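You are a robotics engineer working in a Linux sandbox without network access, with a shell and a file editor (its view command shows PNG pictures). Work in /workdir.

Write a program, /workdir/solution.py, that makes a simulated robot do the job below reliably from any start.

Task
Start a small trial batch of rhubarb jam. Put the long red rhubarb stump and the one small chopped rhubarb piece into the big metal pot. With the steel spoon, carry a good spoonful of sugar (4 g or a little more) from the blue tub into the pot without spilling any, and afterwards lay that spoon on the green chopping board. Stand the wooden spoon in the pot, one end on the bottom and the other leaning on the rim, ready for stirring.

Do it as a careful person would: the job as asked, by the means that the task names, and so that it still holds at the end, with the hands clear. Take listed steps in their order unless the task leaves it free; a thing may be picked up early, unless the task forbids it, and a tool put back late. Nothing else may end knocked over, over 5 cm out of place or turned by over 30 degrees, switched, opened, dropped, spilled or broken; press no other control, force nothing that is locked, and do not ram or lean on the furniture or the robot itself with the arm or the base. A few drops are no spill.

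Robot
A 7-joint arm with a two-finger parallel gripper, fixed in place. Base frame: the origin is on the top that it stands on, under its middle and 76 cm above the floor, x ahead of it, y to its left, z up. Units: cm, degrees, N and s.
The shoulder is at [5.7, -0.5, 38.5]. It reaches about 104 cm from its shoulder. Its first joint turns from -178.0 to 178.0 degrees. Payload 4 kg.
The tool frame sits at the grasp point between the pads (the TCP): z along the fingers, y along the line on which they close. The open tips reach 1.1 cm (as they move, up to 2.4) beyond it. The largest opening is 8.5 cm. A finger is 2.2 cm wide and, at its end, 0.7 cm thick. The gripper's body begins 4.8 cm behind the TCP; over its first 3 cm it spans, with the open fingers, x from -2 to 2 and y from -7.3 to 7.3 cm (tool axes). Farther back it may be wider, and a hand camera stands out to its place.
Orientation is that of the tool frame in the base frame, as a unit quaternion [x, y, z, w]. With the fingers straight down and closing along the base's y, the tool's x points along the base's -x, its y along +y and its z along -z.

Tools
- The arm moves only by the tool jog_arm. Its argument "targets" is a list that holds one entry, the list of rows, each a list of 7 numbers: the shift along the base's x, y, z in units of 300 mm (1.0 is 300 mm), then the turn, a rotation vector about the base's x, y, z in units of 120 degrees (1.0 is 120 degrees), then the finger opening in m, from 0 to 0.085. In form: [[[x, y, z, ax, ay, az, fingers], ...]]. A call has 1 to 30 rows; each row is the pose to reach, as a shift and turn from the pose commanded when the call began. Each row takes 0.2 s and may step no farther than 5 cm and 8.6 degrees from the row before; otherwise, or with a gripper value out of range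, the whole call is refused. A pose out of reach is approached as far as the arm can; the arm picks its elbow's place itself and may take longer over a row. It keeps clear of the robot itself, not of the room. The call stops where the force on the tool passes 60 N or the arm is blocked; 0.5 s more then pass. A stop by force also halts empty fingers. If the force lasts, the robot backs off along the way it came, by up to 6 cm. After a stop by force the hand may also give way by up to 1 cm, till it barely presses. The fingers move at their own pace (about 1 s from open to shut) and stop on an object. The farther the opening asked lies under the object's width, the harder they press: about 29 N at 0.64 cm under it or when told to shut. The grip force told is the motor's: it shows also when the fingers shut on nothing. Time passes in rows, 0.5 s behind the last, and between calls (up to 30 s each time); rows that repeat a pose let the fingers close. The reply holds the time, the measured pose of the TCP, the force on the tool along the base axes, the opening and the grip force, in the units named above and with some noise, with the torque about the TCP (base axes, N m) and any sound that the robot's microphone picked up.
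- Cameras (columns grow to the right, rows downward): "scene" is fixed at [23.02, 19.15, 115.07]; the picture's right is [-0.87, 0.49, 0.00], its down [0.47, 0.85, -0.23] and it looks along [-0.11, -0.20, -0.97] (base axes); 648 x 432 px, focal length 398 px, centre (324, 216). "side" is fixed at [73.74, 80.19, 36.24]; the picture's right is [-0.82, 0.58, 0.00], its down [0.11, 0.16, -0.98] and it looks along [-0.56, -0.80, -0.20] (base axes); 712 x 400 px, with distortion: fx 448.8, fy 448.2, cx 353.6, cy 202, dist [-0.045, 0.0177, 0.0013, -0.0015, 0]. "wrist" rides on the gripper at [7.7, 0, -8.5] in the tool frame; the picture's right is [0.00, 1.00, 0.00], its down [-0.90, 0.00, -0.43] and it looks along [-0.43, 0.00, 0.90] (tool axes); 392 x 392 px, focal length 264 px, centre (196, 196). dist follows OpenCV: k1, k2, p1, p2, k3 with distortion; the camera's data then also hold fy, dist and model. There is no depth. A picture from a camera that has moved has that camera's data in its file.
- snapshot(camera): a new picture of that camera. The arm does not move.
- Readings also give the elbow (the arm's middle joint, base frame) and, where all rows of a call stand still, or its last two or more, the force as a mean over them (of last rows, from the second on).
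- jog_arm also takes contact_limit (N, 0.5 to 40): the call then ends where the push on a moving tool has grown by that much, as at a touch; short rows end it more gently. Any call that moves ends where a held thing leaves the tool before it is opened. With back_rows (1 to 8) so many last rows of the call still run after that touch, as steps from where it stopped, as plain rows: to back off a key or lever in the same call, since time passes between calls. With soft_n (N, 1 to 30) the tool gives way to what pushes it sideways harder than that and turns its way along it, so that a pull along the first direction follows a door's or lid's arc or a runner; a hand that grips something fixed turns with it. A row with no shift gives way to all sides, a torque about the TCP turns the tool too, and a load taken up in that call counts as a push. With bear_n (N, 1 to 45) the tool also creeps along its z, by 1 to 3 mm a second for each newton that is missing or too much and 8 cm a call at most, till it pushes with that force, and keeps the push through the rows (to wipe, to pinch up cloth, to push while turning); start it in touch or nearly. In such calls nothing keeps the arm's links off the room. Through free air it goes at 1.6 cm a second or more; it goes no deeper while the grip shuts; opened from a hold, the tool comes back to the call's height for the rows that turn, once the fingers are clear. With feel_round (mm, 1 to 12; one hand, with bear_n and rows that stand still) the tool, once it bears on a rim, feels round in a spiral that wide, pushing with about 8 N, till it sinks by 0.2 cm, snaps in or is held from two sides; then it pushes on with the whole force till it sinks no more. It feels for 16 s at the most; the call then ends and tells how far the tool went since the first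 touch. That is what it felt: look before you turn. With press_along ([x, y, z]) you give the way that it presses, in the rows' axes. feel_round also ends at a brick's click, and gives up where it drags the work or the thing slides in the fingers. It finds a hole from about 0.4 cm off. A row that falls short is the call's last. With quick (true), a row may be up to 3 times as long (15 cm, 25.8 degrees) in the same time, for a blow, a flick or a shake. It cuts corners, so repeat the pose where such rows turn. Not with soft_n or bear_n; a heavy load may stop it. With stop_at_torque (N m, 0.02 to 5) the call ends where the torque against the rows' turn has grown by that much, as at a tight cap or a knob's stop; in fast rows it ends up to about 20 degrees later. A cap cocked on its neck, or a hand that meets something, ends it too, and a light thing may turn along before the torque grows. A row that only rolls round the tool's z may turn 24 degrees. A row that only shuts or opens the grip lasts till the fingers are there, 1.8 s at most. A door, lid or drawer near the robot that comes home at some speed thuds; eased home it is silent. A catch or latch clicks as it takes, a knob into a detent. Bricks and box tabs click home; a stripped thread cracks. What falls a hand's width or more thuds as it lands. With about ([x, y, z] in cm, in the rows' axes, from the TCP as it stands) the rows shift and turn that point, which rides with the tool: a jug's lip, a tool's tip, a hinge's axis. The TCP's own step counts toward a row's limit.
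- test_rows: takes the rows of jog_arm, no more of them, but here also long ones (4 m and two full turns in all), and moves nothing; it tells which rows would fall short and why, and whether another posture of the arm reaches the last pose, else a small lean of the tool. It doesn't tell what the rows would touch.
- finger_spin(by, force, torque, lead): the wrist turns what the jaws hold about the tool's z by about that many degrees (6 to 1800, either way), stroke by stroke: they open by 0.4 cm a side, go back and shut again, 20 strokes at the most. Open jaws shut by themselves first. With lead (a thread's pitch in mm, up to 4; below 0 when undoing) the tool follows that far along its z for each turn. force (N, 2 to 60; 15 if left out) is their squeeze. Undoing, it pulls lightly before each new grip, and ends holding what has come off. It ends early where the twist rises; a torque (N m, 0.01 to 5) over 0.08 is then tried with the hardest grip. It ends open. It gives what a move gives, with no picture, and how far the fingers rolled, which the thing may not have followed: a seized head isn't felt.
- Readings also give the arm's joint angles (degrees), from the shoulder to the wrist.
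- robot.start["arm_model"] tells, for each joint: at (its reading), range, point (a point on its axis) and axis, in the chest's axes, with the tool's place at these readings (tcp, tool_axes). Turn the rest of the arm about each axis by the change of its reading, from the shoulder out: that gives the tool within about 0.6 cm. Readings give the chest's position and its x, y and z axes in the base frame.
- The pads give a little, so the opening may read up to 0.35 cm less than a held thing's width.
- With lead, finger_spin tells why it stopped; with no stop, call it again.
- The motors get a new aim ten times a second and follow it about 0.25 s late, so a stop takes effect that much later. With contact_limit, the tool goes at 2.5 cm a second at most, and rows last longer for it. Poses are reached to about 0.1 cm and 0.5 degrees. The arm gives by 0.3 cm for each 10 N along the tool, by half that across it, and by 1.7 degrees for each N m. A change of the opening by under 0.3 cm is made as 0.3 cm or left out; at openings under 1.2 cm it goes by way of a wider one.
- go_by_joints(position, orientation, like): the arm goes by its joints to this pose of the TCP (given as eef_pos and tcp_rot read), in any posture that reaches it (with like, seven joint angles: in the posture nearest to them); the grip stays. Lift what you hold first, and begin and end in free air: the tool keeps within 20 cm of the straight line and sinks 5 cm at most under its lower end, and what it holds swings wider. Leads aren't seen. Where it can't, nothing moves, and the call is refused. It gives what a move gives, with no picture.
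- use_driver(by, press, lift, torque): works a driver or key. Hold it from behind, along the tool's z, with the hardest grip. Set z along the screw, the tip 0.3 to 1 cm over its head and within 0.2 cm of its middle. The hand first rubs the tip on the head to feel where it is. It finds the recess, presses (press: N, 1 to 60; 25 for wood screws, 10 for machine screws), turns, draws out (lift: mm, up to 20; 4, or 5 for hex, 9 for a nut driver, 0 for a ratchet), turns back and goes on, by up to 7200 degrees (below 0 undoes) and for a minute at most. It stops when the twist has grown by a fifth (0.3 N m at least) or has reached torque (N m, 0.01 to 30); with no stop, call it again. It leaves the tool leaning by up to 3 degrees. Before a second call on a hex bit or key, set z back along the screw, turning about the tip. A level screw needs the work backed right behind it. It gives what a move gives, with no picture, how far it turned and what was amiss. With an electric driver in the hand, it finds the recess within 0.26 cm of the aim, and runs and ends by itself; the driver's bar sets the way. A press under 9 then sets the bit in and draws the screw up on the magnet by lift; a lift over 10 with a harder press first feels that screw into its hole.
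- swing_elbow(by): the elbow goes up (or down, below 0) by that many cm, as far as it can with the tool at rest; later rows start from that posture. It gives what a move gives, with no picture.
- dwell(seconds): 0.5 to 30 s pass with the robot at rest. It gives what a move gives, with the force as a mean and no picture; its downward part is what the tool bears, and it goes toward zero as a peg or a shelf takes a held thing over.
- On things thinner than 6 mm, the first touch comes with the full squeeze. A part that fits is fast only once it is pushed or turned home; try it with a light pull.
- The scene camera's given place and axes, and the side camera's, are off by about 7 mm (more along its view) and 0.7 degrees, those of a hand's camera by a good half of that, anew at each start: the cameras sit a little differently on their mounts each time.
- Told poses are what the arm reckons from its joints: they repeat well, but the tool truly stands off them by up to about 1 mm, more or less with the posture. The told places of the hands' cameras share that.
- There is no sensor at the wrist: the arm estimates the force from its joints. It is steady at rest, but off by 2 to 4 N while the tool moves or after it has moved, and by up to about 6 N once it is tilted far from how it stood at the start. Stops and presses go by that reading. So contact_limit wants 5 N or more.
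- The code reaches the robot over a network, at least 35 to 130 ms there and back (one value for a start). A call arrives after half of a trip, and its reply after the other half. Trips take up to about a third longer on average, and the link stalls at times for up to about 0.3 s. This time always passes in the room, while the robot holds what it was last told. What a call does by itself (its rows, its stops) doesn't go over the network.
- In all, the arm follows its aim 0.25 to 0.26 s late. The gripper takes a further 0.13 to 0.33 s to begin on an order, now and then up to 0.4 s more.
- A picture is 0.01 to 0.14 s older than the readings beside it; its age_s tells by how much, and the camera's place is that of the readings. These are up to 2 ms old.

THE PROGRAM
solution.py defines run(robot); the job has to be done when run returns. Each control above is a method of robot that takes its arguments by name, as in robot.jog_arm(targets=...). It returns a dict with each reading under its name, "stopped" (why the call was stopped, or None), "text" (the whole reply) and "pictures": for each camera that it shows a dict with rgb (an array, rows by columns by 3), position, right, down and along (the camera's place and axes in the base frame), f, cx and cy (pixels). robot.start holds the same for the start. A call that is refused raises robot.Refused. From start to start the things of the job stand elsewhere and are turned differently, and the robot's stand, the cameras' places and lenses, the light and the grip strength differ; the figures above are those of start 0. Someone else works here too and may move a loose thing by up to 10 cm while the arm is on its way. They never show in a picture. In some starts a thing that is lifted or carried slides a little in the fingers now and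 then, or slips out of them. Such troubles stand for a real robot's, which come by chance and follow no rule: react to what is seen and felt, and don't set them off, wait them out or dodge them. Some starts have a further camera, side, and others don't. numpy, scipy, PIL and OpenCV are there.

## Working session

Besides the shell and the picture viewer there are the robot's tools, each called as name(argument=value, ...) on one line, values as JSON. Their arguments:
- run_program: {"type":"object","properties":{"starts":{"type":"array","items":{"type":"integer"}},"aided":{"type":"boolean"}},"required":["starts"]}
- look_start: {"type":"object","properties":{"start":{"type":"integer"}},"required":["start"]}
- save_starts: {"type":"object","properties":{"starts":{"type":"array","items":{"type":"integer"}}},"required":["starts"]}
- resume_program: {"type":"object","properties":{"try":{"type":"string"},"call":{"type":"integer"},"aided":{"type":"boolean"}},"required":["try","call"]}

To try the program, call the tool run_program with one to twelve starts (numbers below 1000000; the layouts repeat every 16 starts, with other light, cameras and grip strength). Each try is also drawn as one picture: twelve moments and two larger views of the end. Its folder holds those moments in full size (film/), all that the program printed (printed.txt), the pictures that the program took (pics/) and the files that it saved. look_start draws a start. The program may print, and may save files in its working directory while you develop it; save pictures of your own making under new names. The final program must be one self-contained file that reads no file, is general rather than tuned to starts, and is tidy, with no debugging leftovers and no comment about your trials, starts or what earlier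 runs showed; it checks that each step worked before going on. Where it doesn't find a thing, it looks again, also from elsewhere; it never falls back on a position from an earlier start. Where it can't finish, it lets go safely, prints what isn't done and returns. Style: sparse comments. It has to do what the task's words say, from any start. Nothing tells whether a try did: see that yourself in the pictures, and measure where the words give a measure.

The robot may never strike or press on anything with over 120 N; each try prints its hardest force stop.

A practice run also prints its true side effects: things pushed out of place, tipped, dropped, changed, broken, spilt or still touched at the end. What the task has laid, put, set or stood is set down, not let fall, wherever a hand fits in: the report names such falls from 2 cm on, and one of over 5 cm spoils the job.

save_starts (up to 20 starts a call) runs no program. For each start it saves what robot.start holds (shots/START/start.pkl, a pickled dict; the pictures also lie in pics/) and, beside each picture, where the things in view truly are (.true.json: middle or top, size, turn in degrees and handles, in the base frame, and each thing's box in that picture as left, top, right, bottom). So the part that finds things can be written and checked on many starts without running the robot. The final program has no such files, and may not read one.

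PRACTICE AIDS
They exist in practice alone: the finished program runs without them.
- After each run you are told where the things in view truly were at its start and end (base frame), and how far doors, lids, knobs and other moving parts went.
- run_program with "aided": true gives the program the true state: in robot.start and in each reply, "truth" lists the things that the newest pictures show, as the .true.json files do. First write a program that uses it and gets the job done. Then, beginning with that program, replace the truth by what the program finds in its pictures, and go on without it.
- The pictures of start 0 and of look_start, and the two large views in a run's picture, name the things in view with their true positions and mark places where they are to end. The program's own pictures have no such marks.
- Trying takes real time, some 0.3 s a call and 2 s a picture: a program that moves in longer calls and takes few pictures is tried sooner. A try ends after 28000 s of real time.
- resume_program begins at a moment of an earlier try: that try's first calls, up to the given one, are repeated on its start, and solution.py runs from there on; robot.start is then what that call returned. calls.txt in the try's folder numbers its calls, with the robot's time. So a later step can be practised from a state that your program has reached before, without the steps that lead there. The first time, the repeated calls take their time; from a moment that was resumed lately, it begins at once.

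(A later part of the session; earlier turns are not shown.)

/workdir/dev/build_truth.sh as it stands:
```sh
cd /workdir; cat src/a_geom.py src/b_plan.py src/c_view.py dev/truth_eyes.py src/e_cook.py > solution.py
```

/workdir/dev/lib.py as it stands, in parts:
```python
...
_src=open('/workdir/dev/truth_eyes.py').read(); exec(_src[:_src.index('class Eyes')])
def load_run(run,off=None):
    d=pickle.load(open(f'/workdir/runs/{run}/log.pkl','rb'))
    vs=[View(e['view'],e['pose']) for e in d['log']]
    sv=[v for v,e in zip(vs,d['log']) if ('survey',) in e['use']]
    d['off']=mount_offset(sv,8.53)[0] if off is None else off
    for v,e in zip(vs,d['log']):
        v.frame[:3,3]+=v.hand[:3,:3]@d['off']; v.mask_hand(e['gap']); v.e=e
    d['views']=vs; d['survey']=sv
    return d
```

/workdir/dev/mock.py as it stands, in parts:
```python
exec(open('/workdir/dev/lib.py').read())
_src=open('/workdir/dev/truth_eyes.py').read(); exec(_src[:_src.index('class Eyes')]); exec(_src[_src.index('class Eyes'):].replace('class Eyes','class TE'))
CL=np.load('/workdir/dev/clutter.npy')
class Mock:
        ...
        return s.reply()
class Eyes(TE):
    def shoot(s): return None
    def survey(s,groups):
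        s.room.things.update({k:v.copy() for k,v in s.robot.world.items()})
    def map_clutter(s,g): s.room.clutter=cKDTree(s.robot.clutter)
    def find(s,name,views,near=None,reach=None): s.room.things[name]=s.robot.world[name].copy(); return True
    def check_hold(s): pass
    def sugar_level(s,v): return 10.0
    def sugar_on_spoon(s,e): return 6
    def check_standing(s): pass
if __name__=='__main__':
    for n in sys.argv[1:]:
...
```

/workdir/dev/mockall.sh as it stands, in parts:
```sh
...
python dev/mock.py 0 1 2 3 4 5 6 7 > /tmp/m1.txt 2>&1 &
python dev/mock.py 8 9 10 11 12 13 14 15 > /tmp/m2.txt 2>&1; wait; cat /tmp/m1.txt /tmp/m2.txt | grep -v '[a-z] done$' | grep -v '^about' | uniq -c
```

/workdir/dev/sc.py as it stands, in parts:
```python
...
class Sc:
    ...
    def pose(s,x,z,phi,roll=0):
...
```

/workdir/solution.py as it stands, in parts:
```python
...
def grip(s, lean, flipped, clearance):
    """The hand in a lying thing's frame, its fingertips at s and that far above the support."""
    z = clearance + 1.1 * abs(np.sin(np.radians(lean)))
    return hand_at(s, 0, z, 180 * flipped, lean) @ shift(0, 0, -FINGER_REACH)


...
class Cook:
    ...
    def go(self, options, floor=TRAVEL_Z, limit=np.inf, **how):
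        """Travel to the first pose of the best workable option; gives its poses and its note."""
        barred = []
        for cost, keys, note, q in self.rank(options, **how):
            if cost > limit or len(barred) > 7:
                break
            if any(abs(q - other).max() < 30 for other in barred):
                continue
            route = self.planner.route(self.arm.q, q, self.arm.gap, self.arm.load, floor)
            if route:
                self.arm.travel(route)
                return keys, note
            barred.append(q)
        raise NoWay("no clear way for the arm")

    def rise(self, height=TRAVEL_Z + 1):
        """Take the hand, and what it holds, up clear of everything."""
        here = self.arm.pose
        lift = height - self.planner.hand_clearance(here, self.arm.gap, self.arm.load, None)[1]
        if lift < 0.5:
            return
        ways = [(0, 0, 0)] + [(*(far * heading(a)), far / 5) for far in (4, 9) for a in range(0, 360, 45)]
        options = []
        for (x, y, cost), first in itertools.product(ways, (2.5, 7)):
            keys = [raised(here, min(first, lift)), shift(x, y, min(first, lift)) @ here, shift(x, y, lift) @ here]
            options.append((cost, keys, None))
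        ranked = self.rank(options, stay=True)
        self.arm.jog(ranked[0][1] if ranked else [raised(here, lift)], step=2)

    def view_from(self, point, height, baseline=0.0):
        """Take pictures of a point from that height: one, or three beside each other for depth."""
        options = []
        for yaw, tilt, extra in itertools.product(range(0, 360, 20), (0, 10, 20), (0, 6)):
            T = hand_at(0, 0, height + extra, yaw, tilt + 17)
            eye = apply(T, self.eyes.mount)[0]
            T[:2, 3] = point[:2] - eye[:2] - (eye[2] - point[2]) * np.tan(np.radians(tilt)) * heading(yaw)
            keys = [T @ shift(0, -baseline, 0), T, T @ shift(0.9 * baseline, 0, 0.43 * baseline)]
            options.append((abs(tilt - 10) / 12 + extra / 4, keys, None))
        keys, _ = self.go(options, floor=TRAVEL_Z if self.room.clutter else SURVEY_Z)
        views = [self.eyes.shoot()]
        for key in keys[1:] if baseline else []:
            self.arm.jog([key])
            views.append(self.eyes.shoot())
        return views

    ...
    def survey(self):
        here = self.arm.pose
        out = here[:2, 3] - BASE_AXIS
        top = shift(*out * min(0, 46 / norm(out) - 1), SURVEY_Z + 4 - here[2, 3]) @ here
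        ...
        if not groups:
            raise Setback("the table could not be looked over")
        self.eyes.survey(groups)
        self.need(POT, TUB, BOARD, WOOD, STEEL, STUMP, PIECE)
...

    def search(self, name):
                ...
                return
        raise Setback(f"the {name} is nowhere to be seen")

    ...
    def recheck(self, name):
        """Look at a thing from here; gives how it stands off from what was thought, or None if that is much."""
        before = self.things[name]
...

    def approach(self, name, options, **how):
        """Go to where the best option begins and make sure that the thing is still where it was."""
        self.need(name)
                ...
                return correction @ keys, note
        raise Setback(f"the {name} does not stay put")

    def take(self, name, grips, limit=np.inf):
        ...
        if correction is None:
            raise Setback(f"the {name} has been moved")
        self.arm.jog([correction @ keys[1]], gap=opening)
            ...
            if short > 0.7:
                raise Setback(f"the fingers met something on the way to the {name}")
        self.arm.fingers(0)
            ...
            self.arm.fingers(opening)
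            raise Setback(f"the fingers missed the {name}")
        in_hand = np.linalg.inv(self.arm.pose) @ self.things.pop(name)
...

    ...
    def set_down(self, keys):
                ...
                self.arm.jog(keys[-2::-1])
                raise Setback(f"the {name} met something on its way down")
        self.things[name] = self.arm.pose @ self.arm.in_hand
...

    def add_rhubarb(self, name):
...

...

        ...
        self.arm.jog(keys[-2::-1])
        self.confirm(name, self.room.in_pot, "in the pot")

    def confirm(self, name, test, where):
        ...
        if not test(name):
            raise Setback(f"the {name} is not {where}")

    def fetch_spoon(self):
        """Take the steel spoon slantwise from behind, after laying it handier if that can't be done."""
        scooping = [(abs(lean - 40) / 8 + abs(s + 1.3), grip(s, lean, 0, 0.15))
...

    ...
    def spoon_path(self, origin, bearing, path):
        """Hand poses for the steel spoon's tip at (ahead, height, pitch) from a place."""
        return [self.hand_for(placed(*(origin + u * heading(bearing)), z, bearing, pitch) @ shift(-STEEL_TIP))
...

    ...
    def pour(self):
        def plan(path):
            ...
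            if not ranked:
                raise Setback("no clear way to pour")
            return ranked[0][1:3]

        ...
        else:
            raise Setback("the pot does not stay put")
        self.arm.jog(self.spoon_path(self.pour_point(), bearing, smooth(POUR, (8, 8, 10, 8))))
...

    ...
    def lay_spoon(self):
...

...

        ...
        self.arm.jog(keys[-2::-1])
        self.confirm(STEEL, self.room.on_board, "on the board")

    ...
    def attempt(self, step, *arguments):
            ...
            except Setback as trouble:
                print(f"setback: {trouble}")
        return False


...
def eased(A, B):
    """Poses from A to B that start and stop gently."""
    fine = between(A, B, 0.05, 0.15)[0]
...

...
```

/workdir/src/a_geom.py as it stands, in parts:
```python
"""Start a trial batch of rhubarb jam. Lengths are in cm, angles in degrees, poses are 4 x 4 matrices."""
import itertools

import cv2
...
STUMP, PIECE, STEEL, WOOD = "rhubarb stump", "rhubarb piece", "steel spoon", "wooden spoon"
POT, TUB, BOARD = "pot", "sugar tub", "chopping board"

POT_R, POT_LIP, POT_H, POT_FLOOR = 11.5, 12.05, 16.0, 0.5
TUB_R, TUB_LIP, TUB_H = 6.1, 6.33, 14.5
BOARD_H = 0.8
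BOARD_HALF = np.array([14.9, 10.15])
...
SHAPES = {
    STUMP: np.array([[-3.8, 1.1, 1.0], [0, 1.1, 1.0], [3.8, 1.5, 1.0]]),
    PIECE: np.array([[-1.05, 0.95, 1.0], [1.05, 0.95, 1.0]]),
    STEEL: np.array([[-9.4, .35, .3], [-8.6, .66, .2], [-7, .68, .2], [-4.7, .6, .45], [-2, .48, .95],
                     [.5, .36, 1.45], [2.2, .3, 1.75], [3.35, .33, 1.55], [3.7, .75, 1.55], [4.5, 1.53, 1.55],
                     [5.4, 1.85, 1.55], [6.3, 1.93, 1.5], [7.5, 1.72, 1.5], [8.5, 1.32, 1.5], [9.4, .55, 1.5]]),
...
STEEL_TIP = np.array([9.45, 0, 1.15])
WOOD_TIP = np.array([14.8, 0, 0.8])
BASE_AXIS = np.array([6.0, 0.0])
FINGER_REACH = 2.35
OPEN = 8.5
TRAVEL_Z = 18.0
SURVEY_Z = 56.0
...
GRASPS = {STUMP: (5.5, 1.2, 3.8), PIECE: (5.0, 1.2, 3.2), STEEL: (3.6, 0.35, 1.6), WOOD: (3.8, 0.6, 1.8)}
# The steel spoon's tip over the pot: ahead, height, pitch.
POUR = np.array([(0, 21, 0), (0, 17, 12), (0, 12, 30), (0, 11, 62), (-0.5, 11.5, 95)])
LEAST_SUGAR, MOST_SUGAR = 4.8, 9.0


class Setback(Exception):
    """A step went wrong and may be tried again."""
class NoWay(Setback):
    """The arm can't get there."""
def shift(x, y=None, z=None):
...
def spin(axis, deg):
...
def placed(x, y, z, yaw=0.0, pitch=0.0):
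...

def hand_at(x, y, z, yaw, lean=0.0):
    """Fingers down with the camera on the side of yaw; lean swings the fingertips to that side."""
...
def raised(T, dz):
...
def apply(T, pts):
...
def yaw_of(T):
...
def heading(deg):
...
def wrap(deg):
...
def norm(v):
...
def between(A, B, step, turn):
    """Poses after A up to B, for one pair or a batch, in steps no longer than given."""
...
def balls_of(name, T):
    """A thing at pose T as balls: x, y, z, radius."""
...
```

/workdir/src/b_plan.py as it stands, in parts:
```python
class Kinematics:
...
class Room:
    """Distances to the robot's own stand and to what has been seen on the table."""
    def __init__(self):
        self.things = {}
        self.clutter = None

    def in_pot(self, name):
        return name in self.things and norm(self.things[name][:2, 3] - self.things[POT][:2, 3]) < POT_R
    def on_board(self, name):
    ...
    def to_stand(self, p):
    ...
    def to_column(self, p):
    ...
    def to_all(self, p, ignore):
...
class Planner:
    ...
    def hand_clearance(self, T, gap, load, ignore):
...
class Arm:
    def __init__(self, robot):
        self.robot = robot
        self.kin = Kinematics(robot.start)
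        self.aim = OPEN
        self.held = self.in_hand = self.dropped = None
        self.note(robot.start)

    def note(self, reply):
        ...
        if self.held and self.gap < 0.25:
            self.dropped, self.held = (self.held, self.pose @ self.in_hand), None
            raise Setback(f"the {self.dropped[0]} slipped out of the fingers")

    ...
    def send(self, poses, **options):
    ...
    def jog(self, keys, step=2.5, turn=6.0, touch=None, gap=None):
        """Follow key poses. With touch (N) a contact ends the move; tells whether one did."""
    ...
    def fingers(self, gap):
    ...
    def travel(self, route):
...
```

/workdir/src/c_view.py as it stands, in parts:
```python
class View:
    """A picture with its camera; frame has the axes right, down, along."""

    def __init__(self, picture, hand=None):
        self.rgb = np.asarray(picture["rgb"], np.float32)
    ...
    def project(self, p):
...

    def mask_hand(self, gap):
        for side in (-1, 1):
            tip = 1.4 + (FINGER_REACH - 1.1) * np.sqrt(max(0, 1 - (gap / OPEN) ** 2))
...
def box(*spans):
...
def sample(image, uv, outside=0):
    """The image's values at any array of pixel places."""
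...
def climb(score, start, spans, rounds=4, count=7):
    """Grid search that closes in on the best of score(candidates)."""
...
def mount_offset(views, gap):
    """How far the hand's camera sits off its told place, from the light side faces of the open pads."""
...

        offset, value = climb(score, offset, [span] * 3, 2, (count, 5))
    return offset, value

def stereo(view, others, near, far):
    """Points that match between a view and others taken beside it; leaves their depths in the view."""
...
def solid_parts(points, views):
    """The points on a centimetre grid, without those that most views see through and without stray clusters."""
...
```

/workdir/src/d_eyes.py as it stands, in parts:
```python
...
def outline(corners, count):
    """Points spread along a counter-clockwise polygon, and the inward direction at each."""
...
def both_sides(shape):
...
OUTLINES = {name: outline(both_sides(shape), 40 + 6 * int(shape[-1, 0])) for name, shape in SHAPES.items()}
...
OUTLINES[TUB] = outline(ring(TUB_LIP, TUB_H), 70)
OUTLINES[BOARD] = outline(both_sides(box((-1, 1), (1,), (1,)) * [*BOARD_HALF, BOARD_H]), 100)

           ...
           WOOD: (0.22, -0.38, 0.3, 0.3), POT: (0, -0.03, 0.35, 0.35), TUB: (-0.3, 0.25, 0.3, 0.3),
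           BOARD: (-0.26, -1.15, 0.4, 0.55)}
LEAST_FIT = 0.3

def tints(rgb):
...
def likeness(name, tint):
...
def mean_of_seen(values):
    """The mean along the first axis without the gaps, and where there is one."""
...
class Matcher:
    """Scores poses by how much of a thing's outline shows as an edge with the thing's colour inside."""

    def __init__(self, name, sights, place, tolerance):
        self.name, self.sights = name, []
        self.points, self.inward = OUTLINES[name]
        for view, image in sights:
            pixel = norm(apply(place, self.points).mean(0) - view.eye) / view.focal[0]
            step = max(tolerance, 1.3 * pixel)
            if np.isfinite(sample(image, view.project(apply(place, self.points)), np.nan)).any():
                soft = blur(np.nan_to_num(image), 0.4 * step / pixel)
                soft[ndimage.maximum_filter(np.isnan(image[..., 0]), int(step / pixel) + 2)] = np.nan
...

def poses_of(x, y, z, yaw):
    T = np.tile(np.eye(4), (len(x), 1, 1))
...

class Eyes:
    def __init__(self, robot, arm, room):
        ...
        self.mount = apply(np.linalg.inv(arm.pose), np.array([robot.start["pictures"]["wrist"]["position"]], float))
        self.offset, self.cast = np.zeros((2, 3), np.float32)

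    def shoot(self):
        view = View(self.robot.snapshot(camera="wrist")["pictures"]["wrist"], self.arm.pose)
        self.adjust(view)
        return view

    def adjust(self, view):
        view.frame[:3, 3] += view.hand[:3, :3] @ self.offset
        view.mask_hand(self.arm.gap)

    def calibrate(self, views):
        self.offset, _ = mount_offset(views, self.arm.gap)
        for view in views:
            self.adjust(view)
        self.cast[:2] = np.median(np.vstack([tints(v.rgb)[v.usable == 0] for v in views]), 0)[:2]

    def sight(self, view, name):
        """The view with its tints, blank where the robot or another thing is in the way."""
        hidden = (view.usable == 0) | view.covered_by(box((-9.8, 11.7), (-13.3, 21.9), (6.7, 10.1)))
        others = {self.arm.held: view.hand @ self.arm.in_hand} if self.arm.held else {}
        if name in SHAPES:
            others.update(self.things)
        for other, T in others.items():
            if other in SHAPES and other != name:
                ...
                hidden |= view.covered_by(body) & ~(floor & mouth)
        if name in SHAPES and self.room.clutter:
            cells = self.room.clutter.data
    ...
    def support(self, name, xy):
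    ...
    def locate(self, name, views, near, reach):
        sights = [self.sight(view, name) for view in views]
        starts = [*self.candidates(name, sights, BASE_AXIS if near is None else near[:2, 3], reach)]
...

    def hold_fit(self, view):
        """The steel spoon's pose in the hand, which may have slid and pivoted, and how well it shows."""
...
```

```bash
cd /workdir && cp -r src /tmp/src_backup_1 && python - <<'E'
s=open('src/a_geom.py').read()
s=s.replace('''POT, TUB, BOARD = "pot", "sugar tub", "chopping board"''','''POT, TUB, BOARD = "pot", "sugar tub", "chopping board"
HANDLES, TABLE = "pot handles", "table"''')
s=s.replace("POUR = np.array([(0, 21, 0), (0, 17, 12),","POUR = np.array([(0, 27, 0), (0, 17, 8),")
s=s.replace('''def hand_at(''','''def poses_of(x, y, z, yaw, pitch=0.0):
    """Like placed, for arrays."""
    T = np.tile(np.eye(4), (len(x), 1, 1))
    T[:, :3, :3] = Rot.from_euler("ZY", np.column_stack(np.broadcast_arrays(yaw, pitch)), degrees=True).as_matrix()
    T[:, :3, 3] = np.column_stack(np.broadcast_arrays(x, y, z))
    return T


def hand_at(''')
s+='''

def leaning(pot, feet, bearings):
    """Poses of the wooden spoon with its tip on the pot's bottom at feet and its handle on the rim."""
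    past = (feet * heading(bearings)).sum(-1)
    run, rise = past + np.sqrt(POT_R ** 2 - norm(feet) ** 2 + past ** 2) - 0.3, POT_H - POT_FLOOR
    pitch = np.degrees(np.arctan2(rise, run) + np.arcsin(WOOD_TIP[2] / np.hypot(rise, run)))
    return poses_of(*(pot[:2, 3] + feet).T, POT_FLOOR, bearings, pitch) @ shift(-WOOD_TIP)
'''
open('src/a_geom.py','w').write(s)

s=open('src/b_plan.py').read()
s=s.replace('''    def in_pot(self, name):''','''    def put(self, name, T):
        if name == POT and POT in self.things:
            for content in [other for other in SHAPES if self.in_pot(other)]:
                self.things[content] = shift(T[:3, 3] - self.things[POT][:3, 3]) @ self.things[content]
        if name in (POT, TUB) and self.clutter:
            cells = self.clutter.data
            own = (norm(cells[:, :2] - T[:2, 3]) < (20 if name == POT else 10)) & (cells[:, 2] < 22)
            self.clutter = cKDTree(cells[~own])
        self.things[name] = T

    def in_pot(self, name):''')
open('src/b_plan.py','w').write(s)

s=open('src/d_eyes.py').read()
a=s.index('def poses_of('); b=s.index('class Eyes')
s=s[:a]+s[b:]
s=s.replace('''OUTLINES[BOARD] =''','''BAR = outline(both_sides(box((15.15, 16.45), (4,), (14.6,))), 30)
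OUTLINES[HANDLES] = [np.vstack([part, part * [-1, -1, 1]]) for part in BAR]
OUTLINES[BOARD] =''')
s=s.replace('''           BOARD: (-0.26, -1.15, 0.4, 0.55)}
LEAST_FIT = 0.3''','''           BOARD: (-0.26, -1.15, 0.4, 0.55), HANDLES: (0, 0, 0.3, 0.3), TABLE: (0.62, -0.5, 0.4, 0.45)}
LEAST_FIT = 0.35''')
a=s.index('    def shoot('); b=s.index('    def sight(')
s=s[:a]+'''    def shoot(self):
        view = View(self.robot.snapshot(camera="wrist")["pictures"]["wrist"], self.arm.pose)
        view.adjust(self.offset, self.arm.gap)
        return view

    def calibrate(self, views):
        """Correct the camera's place and its colour cast by the look of the fingers."""
        offset = mount_offset(views, self.arm.gap)
        self.offset += offset
        for view in views:
            view.adjust(offset, self.arm.gap)
        self.cast[:2] = np.median(np.vstack([tints(v.rgb)[v.usable == 0] for v in views]), 0)[:2]

'''+s[b:]
s=s.replace('''        self.offset, self.cast = np.zeros((2, 3), np.float32)
''','''        self.offset, self.cast = np.zeros((2, 3), np.float32)
        self.not_bare = None
''')
s=s.replace('''    def sight(self, view, name):
        """The view with its tints, blank where the robot or another thing is in the way."""''','''    def sight(self, view, name, low=True):
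        """The view with its tints, blank where the robot or, for a low thing, anything else is in the way."""''')
s=s.replace('''        if name in SHAPES:
            others.update(self.things)''','''        if low:
            others.update(self.things)''')
s=s.replace("if name in SHAPES and self.room.clutter:","if low and self.room.clutter:")
s=s.replace("sights = [self.sight(view, name) for view in views]","sights = [self.sight(view, name, name in SHAPES) for view in views]")
a=s.index("    def hold_fit")
s=s[:a]+'''    def find(self, name, views, near=None, reach=85):
        T, value = self.locate(name, views, near, reach)
        if value < LEAST_FIT:
            return False
        if name == POT and (near is None or norm(T[:3, 3] - near[:3, 3]) > 1.2):
            turns = np.array([T @ spin(2, yaw) for yaw in range(0, 180, 2)])
            T = turns[Matcher(HANDLES, [self.sight(v, POT, False) for v in views], turns, 0.4)(turns).argmax()]
        elif name == POT:
            T[:3, :3] = near[:3, :3]
        self.room.put(name, T)
        return True

    def find_leaning(self, view):
        """Look for the wooden spoon standing in the pot."""
        pot = self.things[POT]
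        grid = box(np.arange(-10, 10.1, 0.8), np.arange(-10, 10.1, 0.8), np.arange(0, 360, 3))
        grid = grid[(norm(grid[:, :2]) < 10) & ((grid[:, :2] * heading(grid[:, 2])).sum(1) > 0)]
        matcher = Matcher(WOOD, [self.sight(view, WOOD, False)], raised(pot, 8), 0.35)

        def score(c):
            return np.concatenate([matcher(leaning(pot, part[:, :2], part[:, 2])) for part in np.array_split(c, 10)])

        best, value = climb(score, grid[score(grid).argmax()], (0.6, 0.6, 3), 2)
        if value > LEAST_FIT:
            self.things[WOOD] = leaning(pot, best[None, :2], best[2:])[0]
        return value > LEAST_FIT

    def map_table(self, groups):
        """Note what stands up from the table, and where its top is not bare."""
        middles = [group[1] for group in groups]
        points = np.vstack([stereo(b, [a, c], 13, 300) for a, b, c in groups])
        points = points[(points[:, 2] > 5.5) & (self.room.to_stand(points) > 3) & (self.room.to_column(points) > 4)]
        self.room.clutter = cKDTree(solid_parts(points, middles))
        for name in (POT, TUB):
            self.room.put(name, self.things[name])
        grid = box(np.arange(-80, 90, 0.7), np.arange(-85, 85, 0.7), (0,))
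        like, _ = mean_of_seen([sample(likeness(TABLE, image), view.project(grid), np.nan)
                                for view, image in (self.sight(v, TABLE) for v in middles)])
        under_spoon = cKDTree(balls_of(STEEL, self.things[STEEL])[:, :3]).query(grid)[0] < 4
        self.not_bare = cKDTree(grid[(like < 0.35) & ~under_spoon])

    def bare_places(self, name, around):
        """Poses near a place where the thing would lie on the bare table with room about it."""
        x, y, yaw = box(np.arange(-28, 29, 4), np.arange(-28, 29, 4), np.arange(0, 360, 30)).T
        places = poses_of(x + around[0, 3], y + around[1, 3], 0, yaw)
        points = apply(places, balls_of(name, np.eye(4))[:, :3])
        free = (self.not_bare.query(points)[0] > 4.5) & (self.room.to_all(points, name) > 4)
        return places[(free & (self.support(name, points[..., :2]) == 0)).all(1)]

    def check_hold(self):
        """Look how the steel spoon sits in the fingers, where it may slide and pivot."""
        view, in_hand = self.shoot(), self.arm.in_hand
        pinch = shift(apply(np.linalg.inv(in_hand), np.array([[0, 0, FINGER_REACH - 0.9]]))[0])
        matcher = Matcher(STEEL, [self.sight(view, STEEL, False)], view.hand @ in_hand, 0.1)

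        def moved(c):
            slide, side, pitch = c.T
            pivot = pinch @ poses_of(0 * side, side, 0, 0, pitch) @ np.linalg.inv(pinch)
            return in_hand @ pivot @ poses_of(slide, 0, 0, 0 * slide)

        def score(c):
            return matcher(view.hand @ moved(c)) - abs(c) @ [0.01, 0, 0.002]

        grid = box(np.arange(-3, 3.1, 0.15), (-0.2, 0, 0.2), np.arange(-16, 25, 1.5))
        best, value = climb(score, grid[score(grid).argmax()], (0.25, 0.15, 2), 2)
        if value > 0.15:
            self.arm.in_hand = moved(best[None] * [1, 0, 1])[0]
        return view, view.hand @ moved(best[None])[0]

    def sugar_level(self, views):
        if not self.find(TUB, views, self.things[TUB], 13):
            self.room.lose(TUB)
            raise Setback("the sugar tub is not where it was")
        points = stereo(views[1], views[::2], 12, 50)
        heights = points[norm(points[:, :2] - self.things[TUB][:2, 3]) < 4, 2]
        if len(heights) < 100 or not 5 < np.median(heights) < TUB_H:
            raise Setback("the sugar's level can't be made out")
        return np.median(heights) - 0.45

    def sugar_on_spoon(self):
        view, spoon = self.check_hold()
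        return 6.0
'''
s=s.replace('''    def __init__(self, name, sights, place, tolerance):
        self.name, self.sights = name, []
        self.points, self.inward = OUTLINES[name]
        for view, image in sights:
            pixel = norm(apply(place, self.points).mean(0) - view.eye) / view.focal[0]
            step = max(tolerance, 1.3 * pixel)
            if np.isfinite(sample(image, view.project(apply(place, self.points)), np.nan)).any():
''','''    def __init__(self, name, sights, about, tolerance):
        self.name, self.sights = name, []
        self.points, self.inward = OUTLINES[name]
        points = apply(about, self.points).reshape(-1, 3)
        for view, image in sights:
            pixel = norm(points.mean(0) - view.eye) / view.focal[0]
            step = max(tolerance, 1.3 * pixel)
            if np.isfinite(sample(image, view.project(points), np.nan)).any():
''')
open('src/d_eyes.py','w').write(s)

s=open('src/b_plan.py').read()
s=s.replace('''        self.things = {}
        self.clutter = None
''','''        self.things, self.lost = {}, {}
        self.clutter = None

    def lose(self, name):
        if name in self.things:
            self.lost[name] = self.things.pop(name)
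''')
open('src/b_plan.py','w').write(s)

s=open('src/c_view.py').read()
s=s.replace('''    def mask_hand(self, gap):
        for side in (-1, 1):''','''    def adjust(self, offset, gap):
        """Shift the camera on its mount and mark the pixels that the hand hides."""
        self.frame[:3, 3] += self.hand[:3, :3] @ offset
        self.usable[:] = 1
        for side in (-1, 1):''')
s=s.replace('''        offset, value = climb(score, offset, [span] * 3, 2, (count, 5))
    return offset, value''','''        offset, _ = climb(score, offset, [span] * 3, 2, (count, 5))
    return offset''')
s=s.replace("def __init__(self, picture, hand=None):","def __init__(self, picture, hand):")
open('src/c_view.py','w').write(s)
s=open('dev/lib.py').read()
s=s.replace("mount_offset(sv,8.53)[0]","mount_offset(sv,8.53)").replace("v.frame[:3,3]+=v.hand[:3,:3]@d['off']; v.mask_hand(e['gap']);","v.adjust(d['off'],e['gap']);")
open('dev/lib.py','w').write(s)
E
cat > src/e_cook.py <<'E'


def grip(s, lean, flipped, clearance):
    """The hand in a lying thing's frame, its fingertips at s and that far above the support."""
    z = clearance + 1.1 * abs(np.sin(np.radians(lean)))
    return hand_at(s, 0, z, 180 * flipped, lean) @ shift(0, 0, -FINGER_REACH)


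def way_down(hand):
    back = hand @ shift(0, 0, -14)
    return [raised(back, hand[2, 3] + TRAVEL_Z + 0.5 - back[2, 3]), hand @ shift(0, 0, -5), hand]


def apart(A, B):
    return norm(A[:3, 3] - B[:3, 3]), abs(wrap(yaw_of(A) - yaw_of(B)))


def smooth(path, rows):
    marks = np.cumsum([0, *rows])
    return np.column_stack([np.interp(np.arange(marks[-1] + 1), marks, c) for c in np.transpose(path)])


def eased(A, B):
    """Poses from A to B that start and stop gently."""
    fine = between(A, B, 0.05, 0.15)[0]
    share = (1 - np.cos(np.linspace(0, np.pi, len(fine) // 20 + 4)[1:])) / 2
    return fine[np.round(share * (len(fine) - 1)).astype(int)]


class Worker:
    """Looking, travelling, taking up and setting down."""

    def __init__(self, robot):
        self.room = Room()
        self.things = self.room.things
        self.arm = Arm(robot, self.room)
        self.planner = Planner(self.arm.kin, self.room)
        self.eyes = Eyes(robot, self.arm, self.room)
        self.origin = None

    def rank(self, options, gap=None, load=None, **how):
        load = self.arm.load if load is None else load
        return self.planner.rank(options, gap or self.arm.gap, self.arm.q, load, **how)

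    def go(self, options, limit=np.inf, **how):
        """Travel to the first pose of the best workable option; gives its poses and its note."""
        barred, floor = [], TRAVEL_Z if self.room.clutter else SURVEY_Z
        for cost, keys, note, q in self.rank(options, **how):
            if cost > limit or len(barred) > 7:
                break
            if any(abs(q - other).max() < 30 for other in barred):
                continue
            route = self.planner.route(self.arm.q, q, self.arm.gap, self.arm.load, floor)
            if route:
                self.arm.travel(route)
                return keys, note
            barred.append(q)
        raise NoWay("no clear way for the arm")

    def rise(self, height=TRAVEL_Z + 1):
        """Take the hand, and what it holds, up clear of everything."""
        here = self.arm.pose
        lift = height - self.planner.hand_clearance(here, self.arm.gap, self.arm.load, None)[1]
        if lift < 0.5:
            return
        ways = [(0, 0, 0)] + [(*(far * heading(a)), far / 5) for far in (4, 9) for a in range(0, 360, 45)]
        options = []
        for (x, y, cost), first in itertools.product(ways, (min(2.5, lift), min(7, lift))):
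            options.append((cost, [raised(here, first), shift(x, y, first) @ here, shift(x, y, lift) @ here], None))
        ranked = self.rank(options, stay=True)
        self.arm.jog(ranked[0][1] if ranked else [raised(here, lift)], step=2)

    def view_from(self, point, height, baseline=0.0):
        """Take pictures of a point from that height: one, or three beside each other for depth."""
        options = []
        for yaw, tilt, extra in itertools.product(range(0, 360, 20), (0, 10, 20), (0, 6)):
            T = hand_at(0, 0, height + extra, yaw, tilt + 17)
            eye = apply(T, self.eyes.mount)[0]
            T[:2, 3] = point[:2] - eye[:2] - (eye[2] - point[2]) * np.tan(np.radians(tilt)) * heading(yaw)
            keys = [T @ shift(0, -baseline, 0), T, T @ shift(0.9 * baseline, 0, 0.43 * baseline)]
            options.append((abs(tilt - 10) / 12 + extra / 4, keys, None))
        keys, _ = self.go(options)
        views = [self.eyes.shoot()]
        for key in keys[1:] if baseline else []:
            self.arm.jog([key])
            views.append(self.eyes.shoot())
        return views

    def tour(self, centre, radius, bearings, height=SURVEY_Z + 8, baseline=0.0):
        """Views of places on a circle, leaving out those that the arm can't get to."""
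        for bearing in bearings:
            with contextlib.suppress(NoWay):
                yield self.view_from(np.append(centre + radius * heading(bearing), 0), height, baseline)

    def survey(self):
        here = self.arm.pose
        out = here[:2, 3] - BASE_AXIS
        if here[2, 3] < SURVEY_Z:
            top = shift(*out * min(0, 46 / norm(out) - 1), SURVEY_Z + 4 - here[2, 3]) @ here
            lean = Rot.from_rotvec([out[1], -out[0], 0] / norm(out) * 12, degrees=True)
            top[:3, :3] = lean.as_matrix() @ top[:3, :3]
            self.arm.jog([raised(here, (top[2, 3] - here[2, 3]) / 2), top], step=4)
        groups = [*self.tour(BASE_AXIS, 62, (-30, 15, 55, 90), baseline=5),
                  *self.tour(BASE_AXIS, 38, (80, 30, -25), baseline=5)]
        if not groups:
            raise Setback("the table could not be looked over")
        views = sum(groups, [])
        self.eyes.calibrate(views)
        for name in (POT, TUB, BOARD, WOOD, STEEL):
            if not self.eyes.find(name, views):
                self.search(name)
        self.eyes.map_table(groups)

    def search(self, name):
        """Look for a thing around where it was last (rhubarb at first on the board), then all over the table."""
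        self.room.lose(name)
        last = self.room.lost.get(name, self.things.get(BOARD))
        self.rise()
        if last is not None and self.room.clutter:
            for radius, bearings, height in ((0, [0], 30), (0, [0], 45), (20, range(0, 360, 60), 36)):
                for views in self.tour(last[:2, 3], radius, bearings, height):
                    if self.eyes.find(name, views, last, 25 + radius):
                        return
        for radius, bearings in ((45, (80, 30, -20, -70)), (65, (-30, 15, 60)), (40, (105, 140, 175, -110))):
            for views in self.tour(BASE_AXIS, radius, bearings):
                if self.eyes.find(name, views):
                    return
        raise Setback(f"the {name} is nowhere to be seen")

    def need(self, *names):
        for name in names:
            if name not in self.things:
                self.search(name)

    def recheck(self, name):
        """Look at a thing from here; gives how it stands off from what was thought, or None if that is much."""
        before, views = self.things[name], [self.eyes.shoot()]
        if not self.eyes.find(name, views, before, 13):
            if self.arm.grams:
                raise Setback(f"the {name} is not in sight")
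            self.search(name)
            return None
        after = self.things[name]
        far, turn = apart(before, after)
        if far > 1.2 or turn > (50 if name == PIECE else 8):
            return None
        return after @ np.linalg.inv(before)

    def approach(self, name, options, **how):
        """Go to where the best option begins and make sure that the thing is still where it was."""
        self.need(name)
        for _ in range(5):
            keys, note = self.go(list(options(self.things[name])), **how)
            correction = self.recheck(name)
            if correction is not None:
                return correction @ keys, note
        raise Setback(f"the {name} does not stay put")

    def take(self, name, grips, limit=np.inf):
        opening, least, most = GRASPS[name]
        self.arm.fingers(OPEN)
        keys, _ = self.approach(name, lambda T: [(cost, way_down(T @ g), None) for cost, g in grips],
                                gap=opening, ignore=name, limit=limit)
        self.arm.jog([keys[1]], gap=max(opening, 5.5))
        correction = self.recheck(name)
        if correction is None:
            raise Setback(f"the {name} has been moved")
        _, above, hand = correction @ keys
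        self.arm.jog([above], gap=opening)
        if self.arm.jog([hand], step=0.5, touch=7):
            short = norm(self.arm.pose[:3, 3] - hand[:3, 3])
            self.arm.jog([raised(self.arm.pose, 0.3)])
            if short > 0.7:
                self.room.lose(name)
                raise Setback(f"the fingers met something on the way to the {name}")
        self.arm.fingers(0)
        if not least < self.arm.gap < most:
            self.arm.fingers(opening)
            self.room.lose(name)
            raise Setback(f"the fingers missed the {name}")
        self.origin = self.things.pop(name)
        self.arm.held, self.arm.in_hand = name, np.linalg.inv(self.arm.pose) @ self.origin
        self.arm.in_hand[1, 3] = 0
        self.rise()
        if name == STEEL:
            self.eyes.check_hold()

    def hand_for(self, pose):
        return pose @ np.linalg.inv(self.arm.in_hand)

    def set_down(self, keys):
        """Bring the held thing along the poses to rest at the last, and let go."""
        name = self.arm.held
        self.arm.jog(keys[:-1])
        if self.arm.jog(keys[-1:], step=0.5, turn=1.5, touch=6):
            if norm(self.arm.pose[:3, 3] - keys[-1][:3, 3]) > 2.2:
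                self.arm.jog(keys[-2::-1])
                raise Setback(f"the {name} met something on its way down")
        self.things[name] = self.arm.pose @ self.arm.in_hand
        self.arm.held, self.arm.grams = None, 0
        self.arm.fingers(self.arm.gap + 1.8)

    def lay(self, places):
        """Lay the held thing at the best of (cost, pose)."""
        keys, _ = self.go([(cost, way_down(self.hand_for(raised(T, 0.05))), None) for cost, T in places],
                          gap=self.arm.gap + 1.8)
        self.set_down(keys)
        self.arm.jog(keys[-2::-1])

    def confirm(self, name, test, where):
        self.arm.fingers(OPEN)
        if not self.eyes.find(name, [self.eyes.shoot()], self.things[name], 8):
            self.search(name)
        if not test(name):
            raise Setback(f"the {name} is not {where}")

    def let_go(self):
        """Put back whatever is still held."""
        if self.arm.held:
            places = [self.origin, *self.eyes.bare_places(self.arm.held, self.origin)]
            self.lay([(apart(T, self.origin) @ np.array([0.2, 0.02]), T) for T in places])

    def attempt(self, step, *arguments):
        for _ in range(8):
            try:
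                self.rise()
                if not self.arm.held:
                    self.arm.fingers(OPEN)
                step(*arguments)
                return True
            except Setback as trouble:
                print(f"setback: {trouble}")
        return False


class Cook(Worker):
    def __init__(self, robot):
        super().__init__(robot)
        self.sugar_level, self.sugar_spot, self.poured = None, np.zeros(2), 0

    def add_rhubarb(self, name):
        if self.arm.held != name:
            self.need(POT, *([STUMP, PIECE] if name == STUMP else [name]))
            if self.room.in_pot(name):
                return
            quarters = (0, 90, 180, 270) if name == PIECE else (0, 180)
            self.take(name, [(abs(lean) / 8, spin(2, a) @ grip(0, lean, 0, 0.25))
                             for a in quarters for lean in (0, 10, -10, 20)])

        def options(pot):
            outward = pot[:2, 3] - BASE_AXIS
            spare = pot[:2, 3] + 6.5 * outward / norm(outward)
            for yaw, back, side in itertools.product(range(0, 360, 20), (1, 2, 3), (-2.8, 2.8)):
                x, y = pot[:2, 3] - back * heading(yaw) + side * heading(yaw + 90)
                turned = yaw + yaw_of(self.arm.pose @ self.arm.in_hand) - yaw_of(self.arm.pose)
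                place = placed(x, y, POT_FLOOR + 0.05, turned)
                crowding = (9 - norm(balls_of(name, place)[:, :2] - spare).min()).clip(0)
                yield crowding / 2, [raised(self.hand_for(place), dz) for dz in (30, 18, 3, 0)], None

        keys, _ = self.approach(POT, options, gap=self.arm.gap + 1.8)
        self.set_down(keys)
        self.arm.jog(keys[-2::-1])
        self.confirm(name, self.room.in_pot, "in the pot")

    def ready_to_scoop(self):
        if self.arm.held != STEEL:
            return False
        hand = np.linalg.inv(self.arm.in_hand) @ shift(0, 0, FINGER_REACH)
        return hand[0, 0] > 0 and 24 < np.degrees(np.arcsin(hand[0, 2])) < 56 and -5 < hand[0, 3] < 1.5

    def fetch_spoon(self):
        """Take the steel spoon slantwise from behind, after laying it handier if that can't be done."""
        scooping = [(abs(lean - 40) / 8 + abs(s + 1.3), grip(s, lean, 0, 0.15))
                    for s in (-1.3, -2) for lean in (40, 35, 45)]
        if not self.arm.held:
            with contextlib.suppress(NoWay):
                return self.take(STEEL, scooping, limit=5)
            self.take_spoon_for(self.handy_places(self.things[STEEL], scooping[0][1]))
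        self.lay(self.handy_places(self.origin, scooping[0][1]))
        self.take(STEEL, scooping)

    def handy_places(self, around, wanted):
        places = self.eyes.bare_places(STEEL, around)
        options = [(apart(T, around)[0] / 15, way_down(T @ wanted), k) for k, T in enumerate(places)]
        ranked = self.planner.rank(options, GRASPS[STEEL][0], self.arm.q, ignore=STEEL)
        return [(cost, places[k]) for k, cost in {k: cost for cost, _, k, _ in ranked[::-1]}.items()]

    def take_spoon_for(self, places):
        """Take the steel spoon in a grip that can lay it at one of the places."""
        grips = []
        for lean, flipped in itertools.product((-30, -15, 0, 15, 30, 45), (0, 1)):
            hold = grip(-1, lean, flipped, 0.15)
            ranked = self.rank([(cost, way_down(T @ hold), None) for cost, T in places], GRASPS[STEEL][0],
                               balls_of(STEEL, np.linalg.inv(hold)), ignore=STEEL)
            grips += [(r[0] + abs(s) / 2, grip(s, lean, flipped, 0.15)) for r in ranked[:1] for s in (-1, 1, -3)]
        self.take(STEEL, grips)

    def spoon_path(self, origin, bearing, path):
        """Hand poses for the steel spoon's tip at (ahead, height, pitch) from a place."""
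        return [self.hand_for(placed(*(origin + u * heading(bearing)), z, bearing, pitch) @ shift(-STEEL_TIP))
                for u, z, pitch in path]

    def dig(self, exit_pitch, high):
        z = self.sugar_level
        steeper = max(0, 5 * (9.5 - z))
        level = (2.5, 19.5 + 1.5 * high, 0)
        return np.array([level, (2, 18 + high, 22), (1, 17 + high / 2, 45), (-1.2, z + 1.5, 62 + steeper / 2),
                         (-0.3, z - 1.2, 58 + steeper), (2.1, z - 2.1, 50 + steeper),
                         (3.3, z - 1.8, exit_pitch + steeper), (3.3, z + 2.5, exit_pitch),
                         (3.1, 13.7 + high / 4, 30), (2.8, 16 + high, 14), level])

    def pour_point(self):
        pot = self.things[POT][:2, 3]
        toward = self.things[STUMP][:2, 3] - pot if self.room.in_pot(STUMP) else np.zeros(2)
        return pot + toward * 2 / max(norm(toward), 2)

    def scoop(self):
        def options(tub):
            for bearing, high in itertools.product(range(0, 360, 15), (0, 8)):
                keys = self.spoon_path(tub[:2, 3], bearing, [(0, 25 + high, 0), *self.dig(EXIT_PITCH, high)])
                for turn in (0, -40, 40, -80, 80):
                    pouring = self.spoon_path(self.pour_point(), bearing + turn, POUR)
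                    yield abs(turn) / 70 + high / 4, keys + pouring, (bearing, high)

        _, (bearing, high) = self.approach(TUB, options, ignore=TUB)
        self.eyes.check_hold()
        if not self.ready_to_scoop():
            raise Setback("the steel spoon has slid in the fingers")
        exit_pitch = EXIT_PITCH
        for _ in range(4):
            path = smooth(self.dig(exit_pitch, high), (5, 5, 6, 4, 5, 5, 10, 4, 5, 6))
            poses, in_hand = self.spoon_path(self.things[TUB][:2, 3], bearing, path), self.arm.in_hand
            self.arm.jog(poses[:1])
            self.arm.grams = 0.1
            self.arm.jog(poses[1:], turn=7)
            self.arm.grams = max(0.1, self.eyes.sugar_on_spoon())
            print(f"about {self.arm.grams:.1f} g of sugar on the spoon")
            if LEAST_SUGAR <= self.poured + self.arm.grams <= MOST_SUGAR:
                break
            if apart(in_hand, self.arm.in_hand)[0] < 0.5:
                exit_pitch += 5 if self.poured + self.arm.grams > MOST_SUGAR else -5

    def over_pot(self):
        """Carry the spoon level to above the pot; gives its bearing there."""
        for _ in range(4):
            now = yaw_of(self.arm.pose @ self.arm.in_hand)
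            options = [(abs(turn) / 70, [self.arm.pose, *self.spoon_path(self.pour_point(), now + turn, POUR)],
                        now + turn) for turn in range(-90, 91, 10)]
            ranked = self.rank(options, stay=True, ignore=TUB)
            if not ranked:
                raise NoWay("no clear way to pour")
            _, keys, bearing, _ = ranked[0]
            self.arm.jog(eased(self.arm.pose, keys[1]))
            if self.recheck(POT) is not None:
                return bearing
        raise Setback("the pot does not stay put")

    def pour(self):
        bearing, point, grams = self.over_pot(), self.pour_point(), self.arm.grams
        self.arm.jog(self.spoon_path(point, bearing, smooth(POUR, (10, 8, 10, 8))))
        self.poured, self.sugar_spot = self.poured + grams, point - self.things[POT][:2, 3]
        self.arm.send([raised(self.arm.pose, dz) for dz in (1.2, 0, 1.2, 0, 0, 0)])
        self.arm.jog(self.spoon_path(point, bearing, smooth(POUR[::-1], (5, 5, 4, 5))))
        left = self.eyes.sugar_on_spoon() - 6
        self.arm.grams = min(left, grams) if left > 2 else 0
        self.poured -= self.arm.grams

    def add_sugar(self):
        self.need(POT, TUB)
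        if self.sugar_level is None:
            self.sugar_level = self.eyes.sugar_level(self.view_from(self.things[TUB][:3, 3] + [0, 0, 10], 24, 2.5))
        if not self.arm.grams and self.poured < LEAST_SUGAR:
            if not self.ready_to_scoop():
                self.fetch_spoon()
            self.scoop()
        if self.arm.grams:
            self.pour()
        if self.arm.grams or self.poured < LEAST_SUGAR:
            raise Setback("there is not enough sugar in the pot yet")

    def lay_spoon(self):
        def places(board):
            for x, y, yaw in itertools.product((0, -3, 3, -5.5, 5.5), (0, -3, 3), range(0, 360, 15)):
                place = placed(x, y, BOARD_H + 0.05, yaw)
                margin = (BOARD_HALF - abs(balls_of(STEEL, place)[:, :2]).max(0)).min()
                if margin > 2:
                    yield (7 - margin) / 3 + np.hypot(x, y) / 6, board @ place

        def options(board):
            return [(cost, way_down(self.hand_for(T)), T) for cost, T in places(board)]

        self.need(BOARD)
        if self.arm.held != STEEL:
            self.need(STEEL)
            if self.room.on_board(STEEL):
                return
            self.take_spoon_for(list(places(self.things[BOARD])))
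        keys, _ = self.approach(BOARD, options, gap=self.arm.gap + 1.8)
        place = keys[-1] @ self.arm.in_hand
        self.eyes.check_hold()
        keys = way_down(self.hand_for(place))
        self.set_down(keys)
        self.arm.jog(keys[-2::-1])
        self.confirm(STEEL, self.room.on_board, "on the board")

    def spoon_stands(self):
        self.rise(26)
        self.arm.fingers(OPEN)
        for height in (38, 50):
            views = self.view_from(self.things[POT][:3, 3] + [0, 0, 8], height)
            if self.eyes.find(POT, views, self.things[POT], 13) and self.eyes.find_leaning(views[0]):
                return True
        return False

    def stand_spoon(self):
        def options(pot, hold):
            for bearing, out in itertools.product(range(0, 360, 15), (6.5, 5)):
                foot = out * heading(bearing)
                rest = leaning(pot, foot[None], np.array([bearing]))[0] @ shift(WOOD_TIP)
                keys = [raised(rest, dz) @ spin(1, more) @ shift(-WOOD_TIP) @ hold
                        for dz, more in ((23.5, 10), (3.5, 10), (0.3, 6), (-0.1, 0))]
                level = placed(*pot[:2, 3], 36, bearing) @ shift(-hold[0, 3], 0, 0) @ hold
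                yield (7 - norm(foot - self.sugar_spot)).clip(0) + (6.5 - out) / 3, [level, *keys], None

        def lower_part(hold):
            balls = balls_of(WOOD, np.linalg.inv(hold))
            return balls[len(balls) // 3:]

        self.need(POT)
        if self.arm.held != WOOD:
            if WOOD in self.room.lost and WOOD not in self.things or self.room.in_pot(WOOD):
                if self.spoon_stands():
                    return
                self.room.lose(WOOD)
            self.need(WOOD)
            grips = []
            for lean, flipped in itertools.product((0, 15, -15), (0, 1)):
                hold = grip(-3, lean, flipped, 0.12)
                ranked = self.rank(list(options(self.things[POT], hold)), gap=3, load=lower_part(hold), ignore=WOOD)
                grips += [(r[0] + abs(lean) / 15, hold) for r in ranked[:1]]
            self.take(WOOD, grips)
        hold = np.linalg.inv(self.arm.in_hand)
        keys, _ = self.approach(POT, lambda pot: options(pot, hold), gap=3, load=lower_part(hold))
        self.set_down(keys)
        if not self.spoon_stands():
            raise Setback("the wooden spoon is not seen standing in the pot")


def run(robot):
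    cook = Cook(robot)
    steps = [("look over the table", cook.survey),
             ("put the rhubarb stump into the pot", cook.add_rhubarb, STUMP),
             ("put the rhubarb piece into the pot", cook.add_rhubarb, PIECE),
             ("carry a spoonful of sugar into the pot", cook.add_sugar),
             ("lay the steel spoon on the board", cook.lay_spoon),
             ("stand the wooden spoon in the pot", cook.stand_spoon)]
    for k, (title, *step) in enumerate(steps):
        if not cook.attempt(*step):
            cook.attempt(cook.let_go)
            print("not done:", "; ".join(rest[0] for rest in steps[k:]))
            return
        print("done:", title)
E
python - <<'E'
s=open('/workdir/src/b_plan.py').read()
s=s.replace('''    def __init__(self, robot):
        self.robot = robot
        self.kin = Kinematics(robot.start)
        self.aim = OPEN
        self.held = self.in_hand = self.dropped = None
''','''    def __init__(self, robot, room):
        self.robot, self.room = robot, room
        self.kin = Kinematics(robot.start)
        self.aim = OPEN
        self.held = self.in_hand = None
        self.grams = 0
''')
s=s.replace('''            self.dropped, self.held = (self.held, self.pose @ self.in_hand), None
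            raise Setback(f"the {self.dropped[0]} slipped out of the fingers")''','''            name, self.held, self.grams = self.held, None, 0
            self.room.lost[name] = self.pose @ self.in_hand
            raise Setback(f"the {name} slipped out of the fingers")''')
open('/workdir/src/b_plan.py','w').write(s)
s=open('/workdir/src/a_geom.py').read()
s=s.replace("import itertools\n","import contextlib\nimport itertools\n").replace("LEAST_SUGAR, MOST_SUGAR = 4.8, 9.0","LEAST_SUGAR, MOST_SUGAR = 4.8, 9.0\nEXIT_PITCH = 44")
open('/workdir/src/a_geom.py','w').write(s)
s=open('/workdir/dev/mock.py').read()
a=s.index('class Eyes(TE)'); b=s.index("if __name__")
s=s[:a]+'''RealEyes=Eyes
class Eyes(RealEyes):
    def shoot(s): return None
    def calibrate(s,v): pass
    def map_table(s,g):
        s.room.clutter=cKDTree(s.robot.clutter)
        grid=box(np.arange(-80,90,1.),np.arange(-85,85,1.),(0,)); M=s.robot.world[POT]@np.linalg.inv(placed(33,-4,0,-45)); q=apply(np.linalg.inv(M),grid)
        b=apply(np.linalg.inv(s.robot.world[BOARD]),grid)
        s.not_bare=cKDTree(grid[(q[:,0]>47)|(q[:,0]<-40)|(q[:,1]<-35)|(q[:,1]>62)|(abs(b[:,:2])<BOARD_HALF+(0,1)).all(1)|(s.room.to_stand(grid+[0,0,8])<0)])
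    def find(s,name,views,near=None,reach=None): s.room.put(name,s.robot.world[name].copy()); return True
    def check_hold(s): pass
    def sugar_level(s,v): return 10.0
    def sugar_on_spoon(s): return 6 if norm(s.arm.pose[:2,3]-s.things[TUB][:2,3])<11 else 0
    def find_leaning(s,v): return True
'''+s[b:]
s=s.replace("_src=open('/workdir/dev/truth_eyes.py').read(); exec(_src[:_src.index('class Eyes')]); exec(_src[_src.index('class Eyes'):].replace('class Eyes','class TE'))\n","")
open('/workdir/dev/mock.py','w').write(s)
s=open('/workdir/dev/mockall.sh').read().replace("grep -v '[a-z] done$'","grep -v '^done:'")
open('/workdir/dev/mockall.sh','w').write(s)
E
time sh dev/mockall.sh
```

```text
      1 == start 0 [-4.  26.6] -90
      1 calls 117 sim s 325 cpu 11.3 worst clearance (1.0, 111) slack (11, 83, [7.0, 46.0, -74.0, 143.0, -4.0, 16.0, 102.0])
      1 == start 1 [ 5.4 27.1] 72
      1 calls 118 sim s 326 cpu 8.7 worst clearance (1.4, 41) slack (8, 86, [-51.0, 16.0, -2.0, 143.0, 45.0, 26.0, 52.0])
      1 == start 2 [ 5.  32.2] -132
      1 calls 117 sim s 322 cpu 8.3 worst clearance (1.0, 111) slack (9, 16, [3.0, 13.0, -29.0, 39.0, 6.0, 108.0, -16.0])
      1 == start 3 [ 6.2 27.6] -83
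      1 calls 116 sim s 322 cpu 8.5 worst clearance (1.0, 110) slack (14, 25, [26.0, -23.0, 4.0, 86.0, 26.0, 103.0, -54.0])
      1 == start 4 [22.9  1.4] -175
      1 calls 101 sim s 297 cpu 5.0 worst clearance (1.1, 54) slack (14, 25, [26.0, -23.0, 4.0, 86.0, 26.0, 103.0, -54.0])
      1 == start 5 [10.9 34.5] 80
      1 calls 114 sim s 312 cpu 7.4 worst clearance (1.0, 108) slack (12, 15, [7.0, 14.0, -30.0, 49.0, 30.0, 105.0, 44.0])
      1 == start 6 [13.7 27.6] -90
      1 calls 119 sim s 328 cpu 7.8 worst clearance (1.0, 113) slack (7, 0, [113.0, -32.0, 70.0, 68.0, 42.0, 110.0, 155.0])
      1 == start 7 [-4.9 36.8] -160
      1 calls 115 sim s 319 cpu 8.6 worst clearance (1.0, 109) slack (14, 25, [26.0, -23.0, 4.0, 86.0, 26.0, 103.0, -54.0])
      1 == start 8 [ 1.6 35.3] 106
      1 calls 115 sim s 312 cpu 8.3 worst clearance (1.0, 109) slack (14, 25, [26.0, -23.0, 4.0, 86.0, 26.0, 103.0, -54.0])
      1 == start 9 [ 1.9 38.2] -11
      1 calls 116 sim s 313 cpu 8.5 worst clearance (1.0, 110) slack (14, 25, [26.0, -23.0, 4.0, 86.0, 26.0, 103.0, -54.0])
      1 == start 10 [ 6.2 27.3] 128
      1 calls 119 sim s 321 cpu 8.8 worst clearance (1.4, 41) slack (8, 87, [-51.0, 16.0, -2.0, 143.0, 46.0, 26.0, 52.0])
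      1 == start 11 [ 5.3 28.3] -37
      1 calls 117 sim s 326 cpu 8.7 worst clearance (1.0, 111) slack (14, 25, [26.0, -23.0, 4.0, 86.0, 26.0, 103.0, -54.0])
      1 == start 12 [ 9.1 33.7] 163
      1 calls 105 sim s 295 cpu 3.8 worst clearance (1.4, 41) slack (9, 15, [3.0, 13.0, -28.0, 39.0, 6.0, 108.0, -16.0])
      1 == start 13 [ 7.7 35.7] -128
      1 calls 118 sim s 328 cpu 8.3 worst clearance (1.4, 41) slack (9, 15, [3.0, 13.0, -28.0, 39.0, 6.0, 108.0, -16.0])
      1 == start 14 [ 5.  39.7] 176
      1 calls 114 sim s 314 cpu 8.5 worst clearance (1.0, 108) slack (14, 25, [26.0, -23.0, 4.0, 86.0, 26.0, 103.0, -54.0])
      1 == start 15 [ 4.  31.1] -33
      1 calls 116 sim s 328 cpu 10.6 worst clearance (1.0, 110) slack (9, 15, [3.0, 13.0, -29.0, 39.0, 6.0, 108.0, -16.0])
real	1m6.235s
user	2m10.547s
sys	0m0.648s
```

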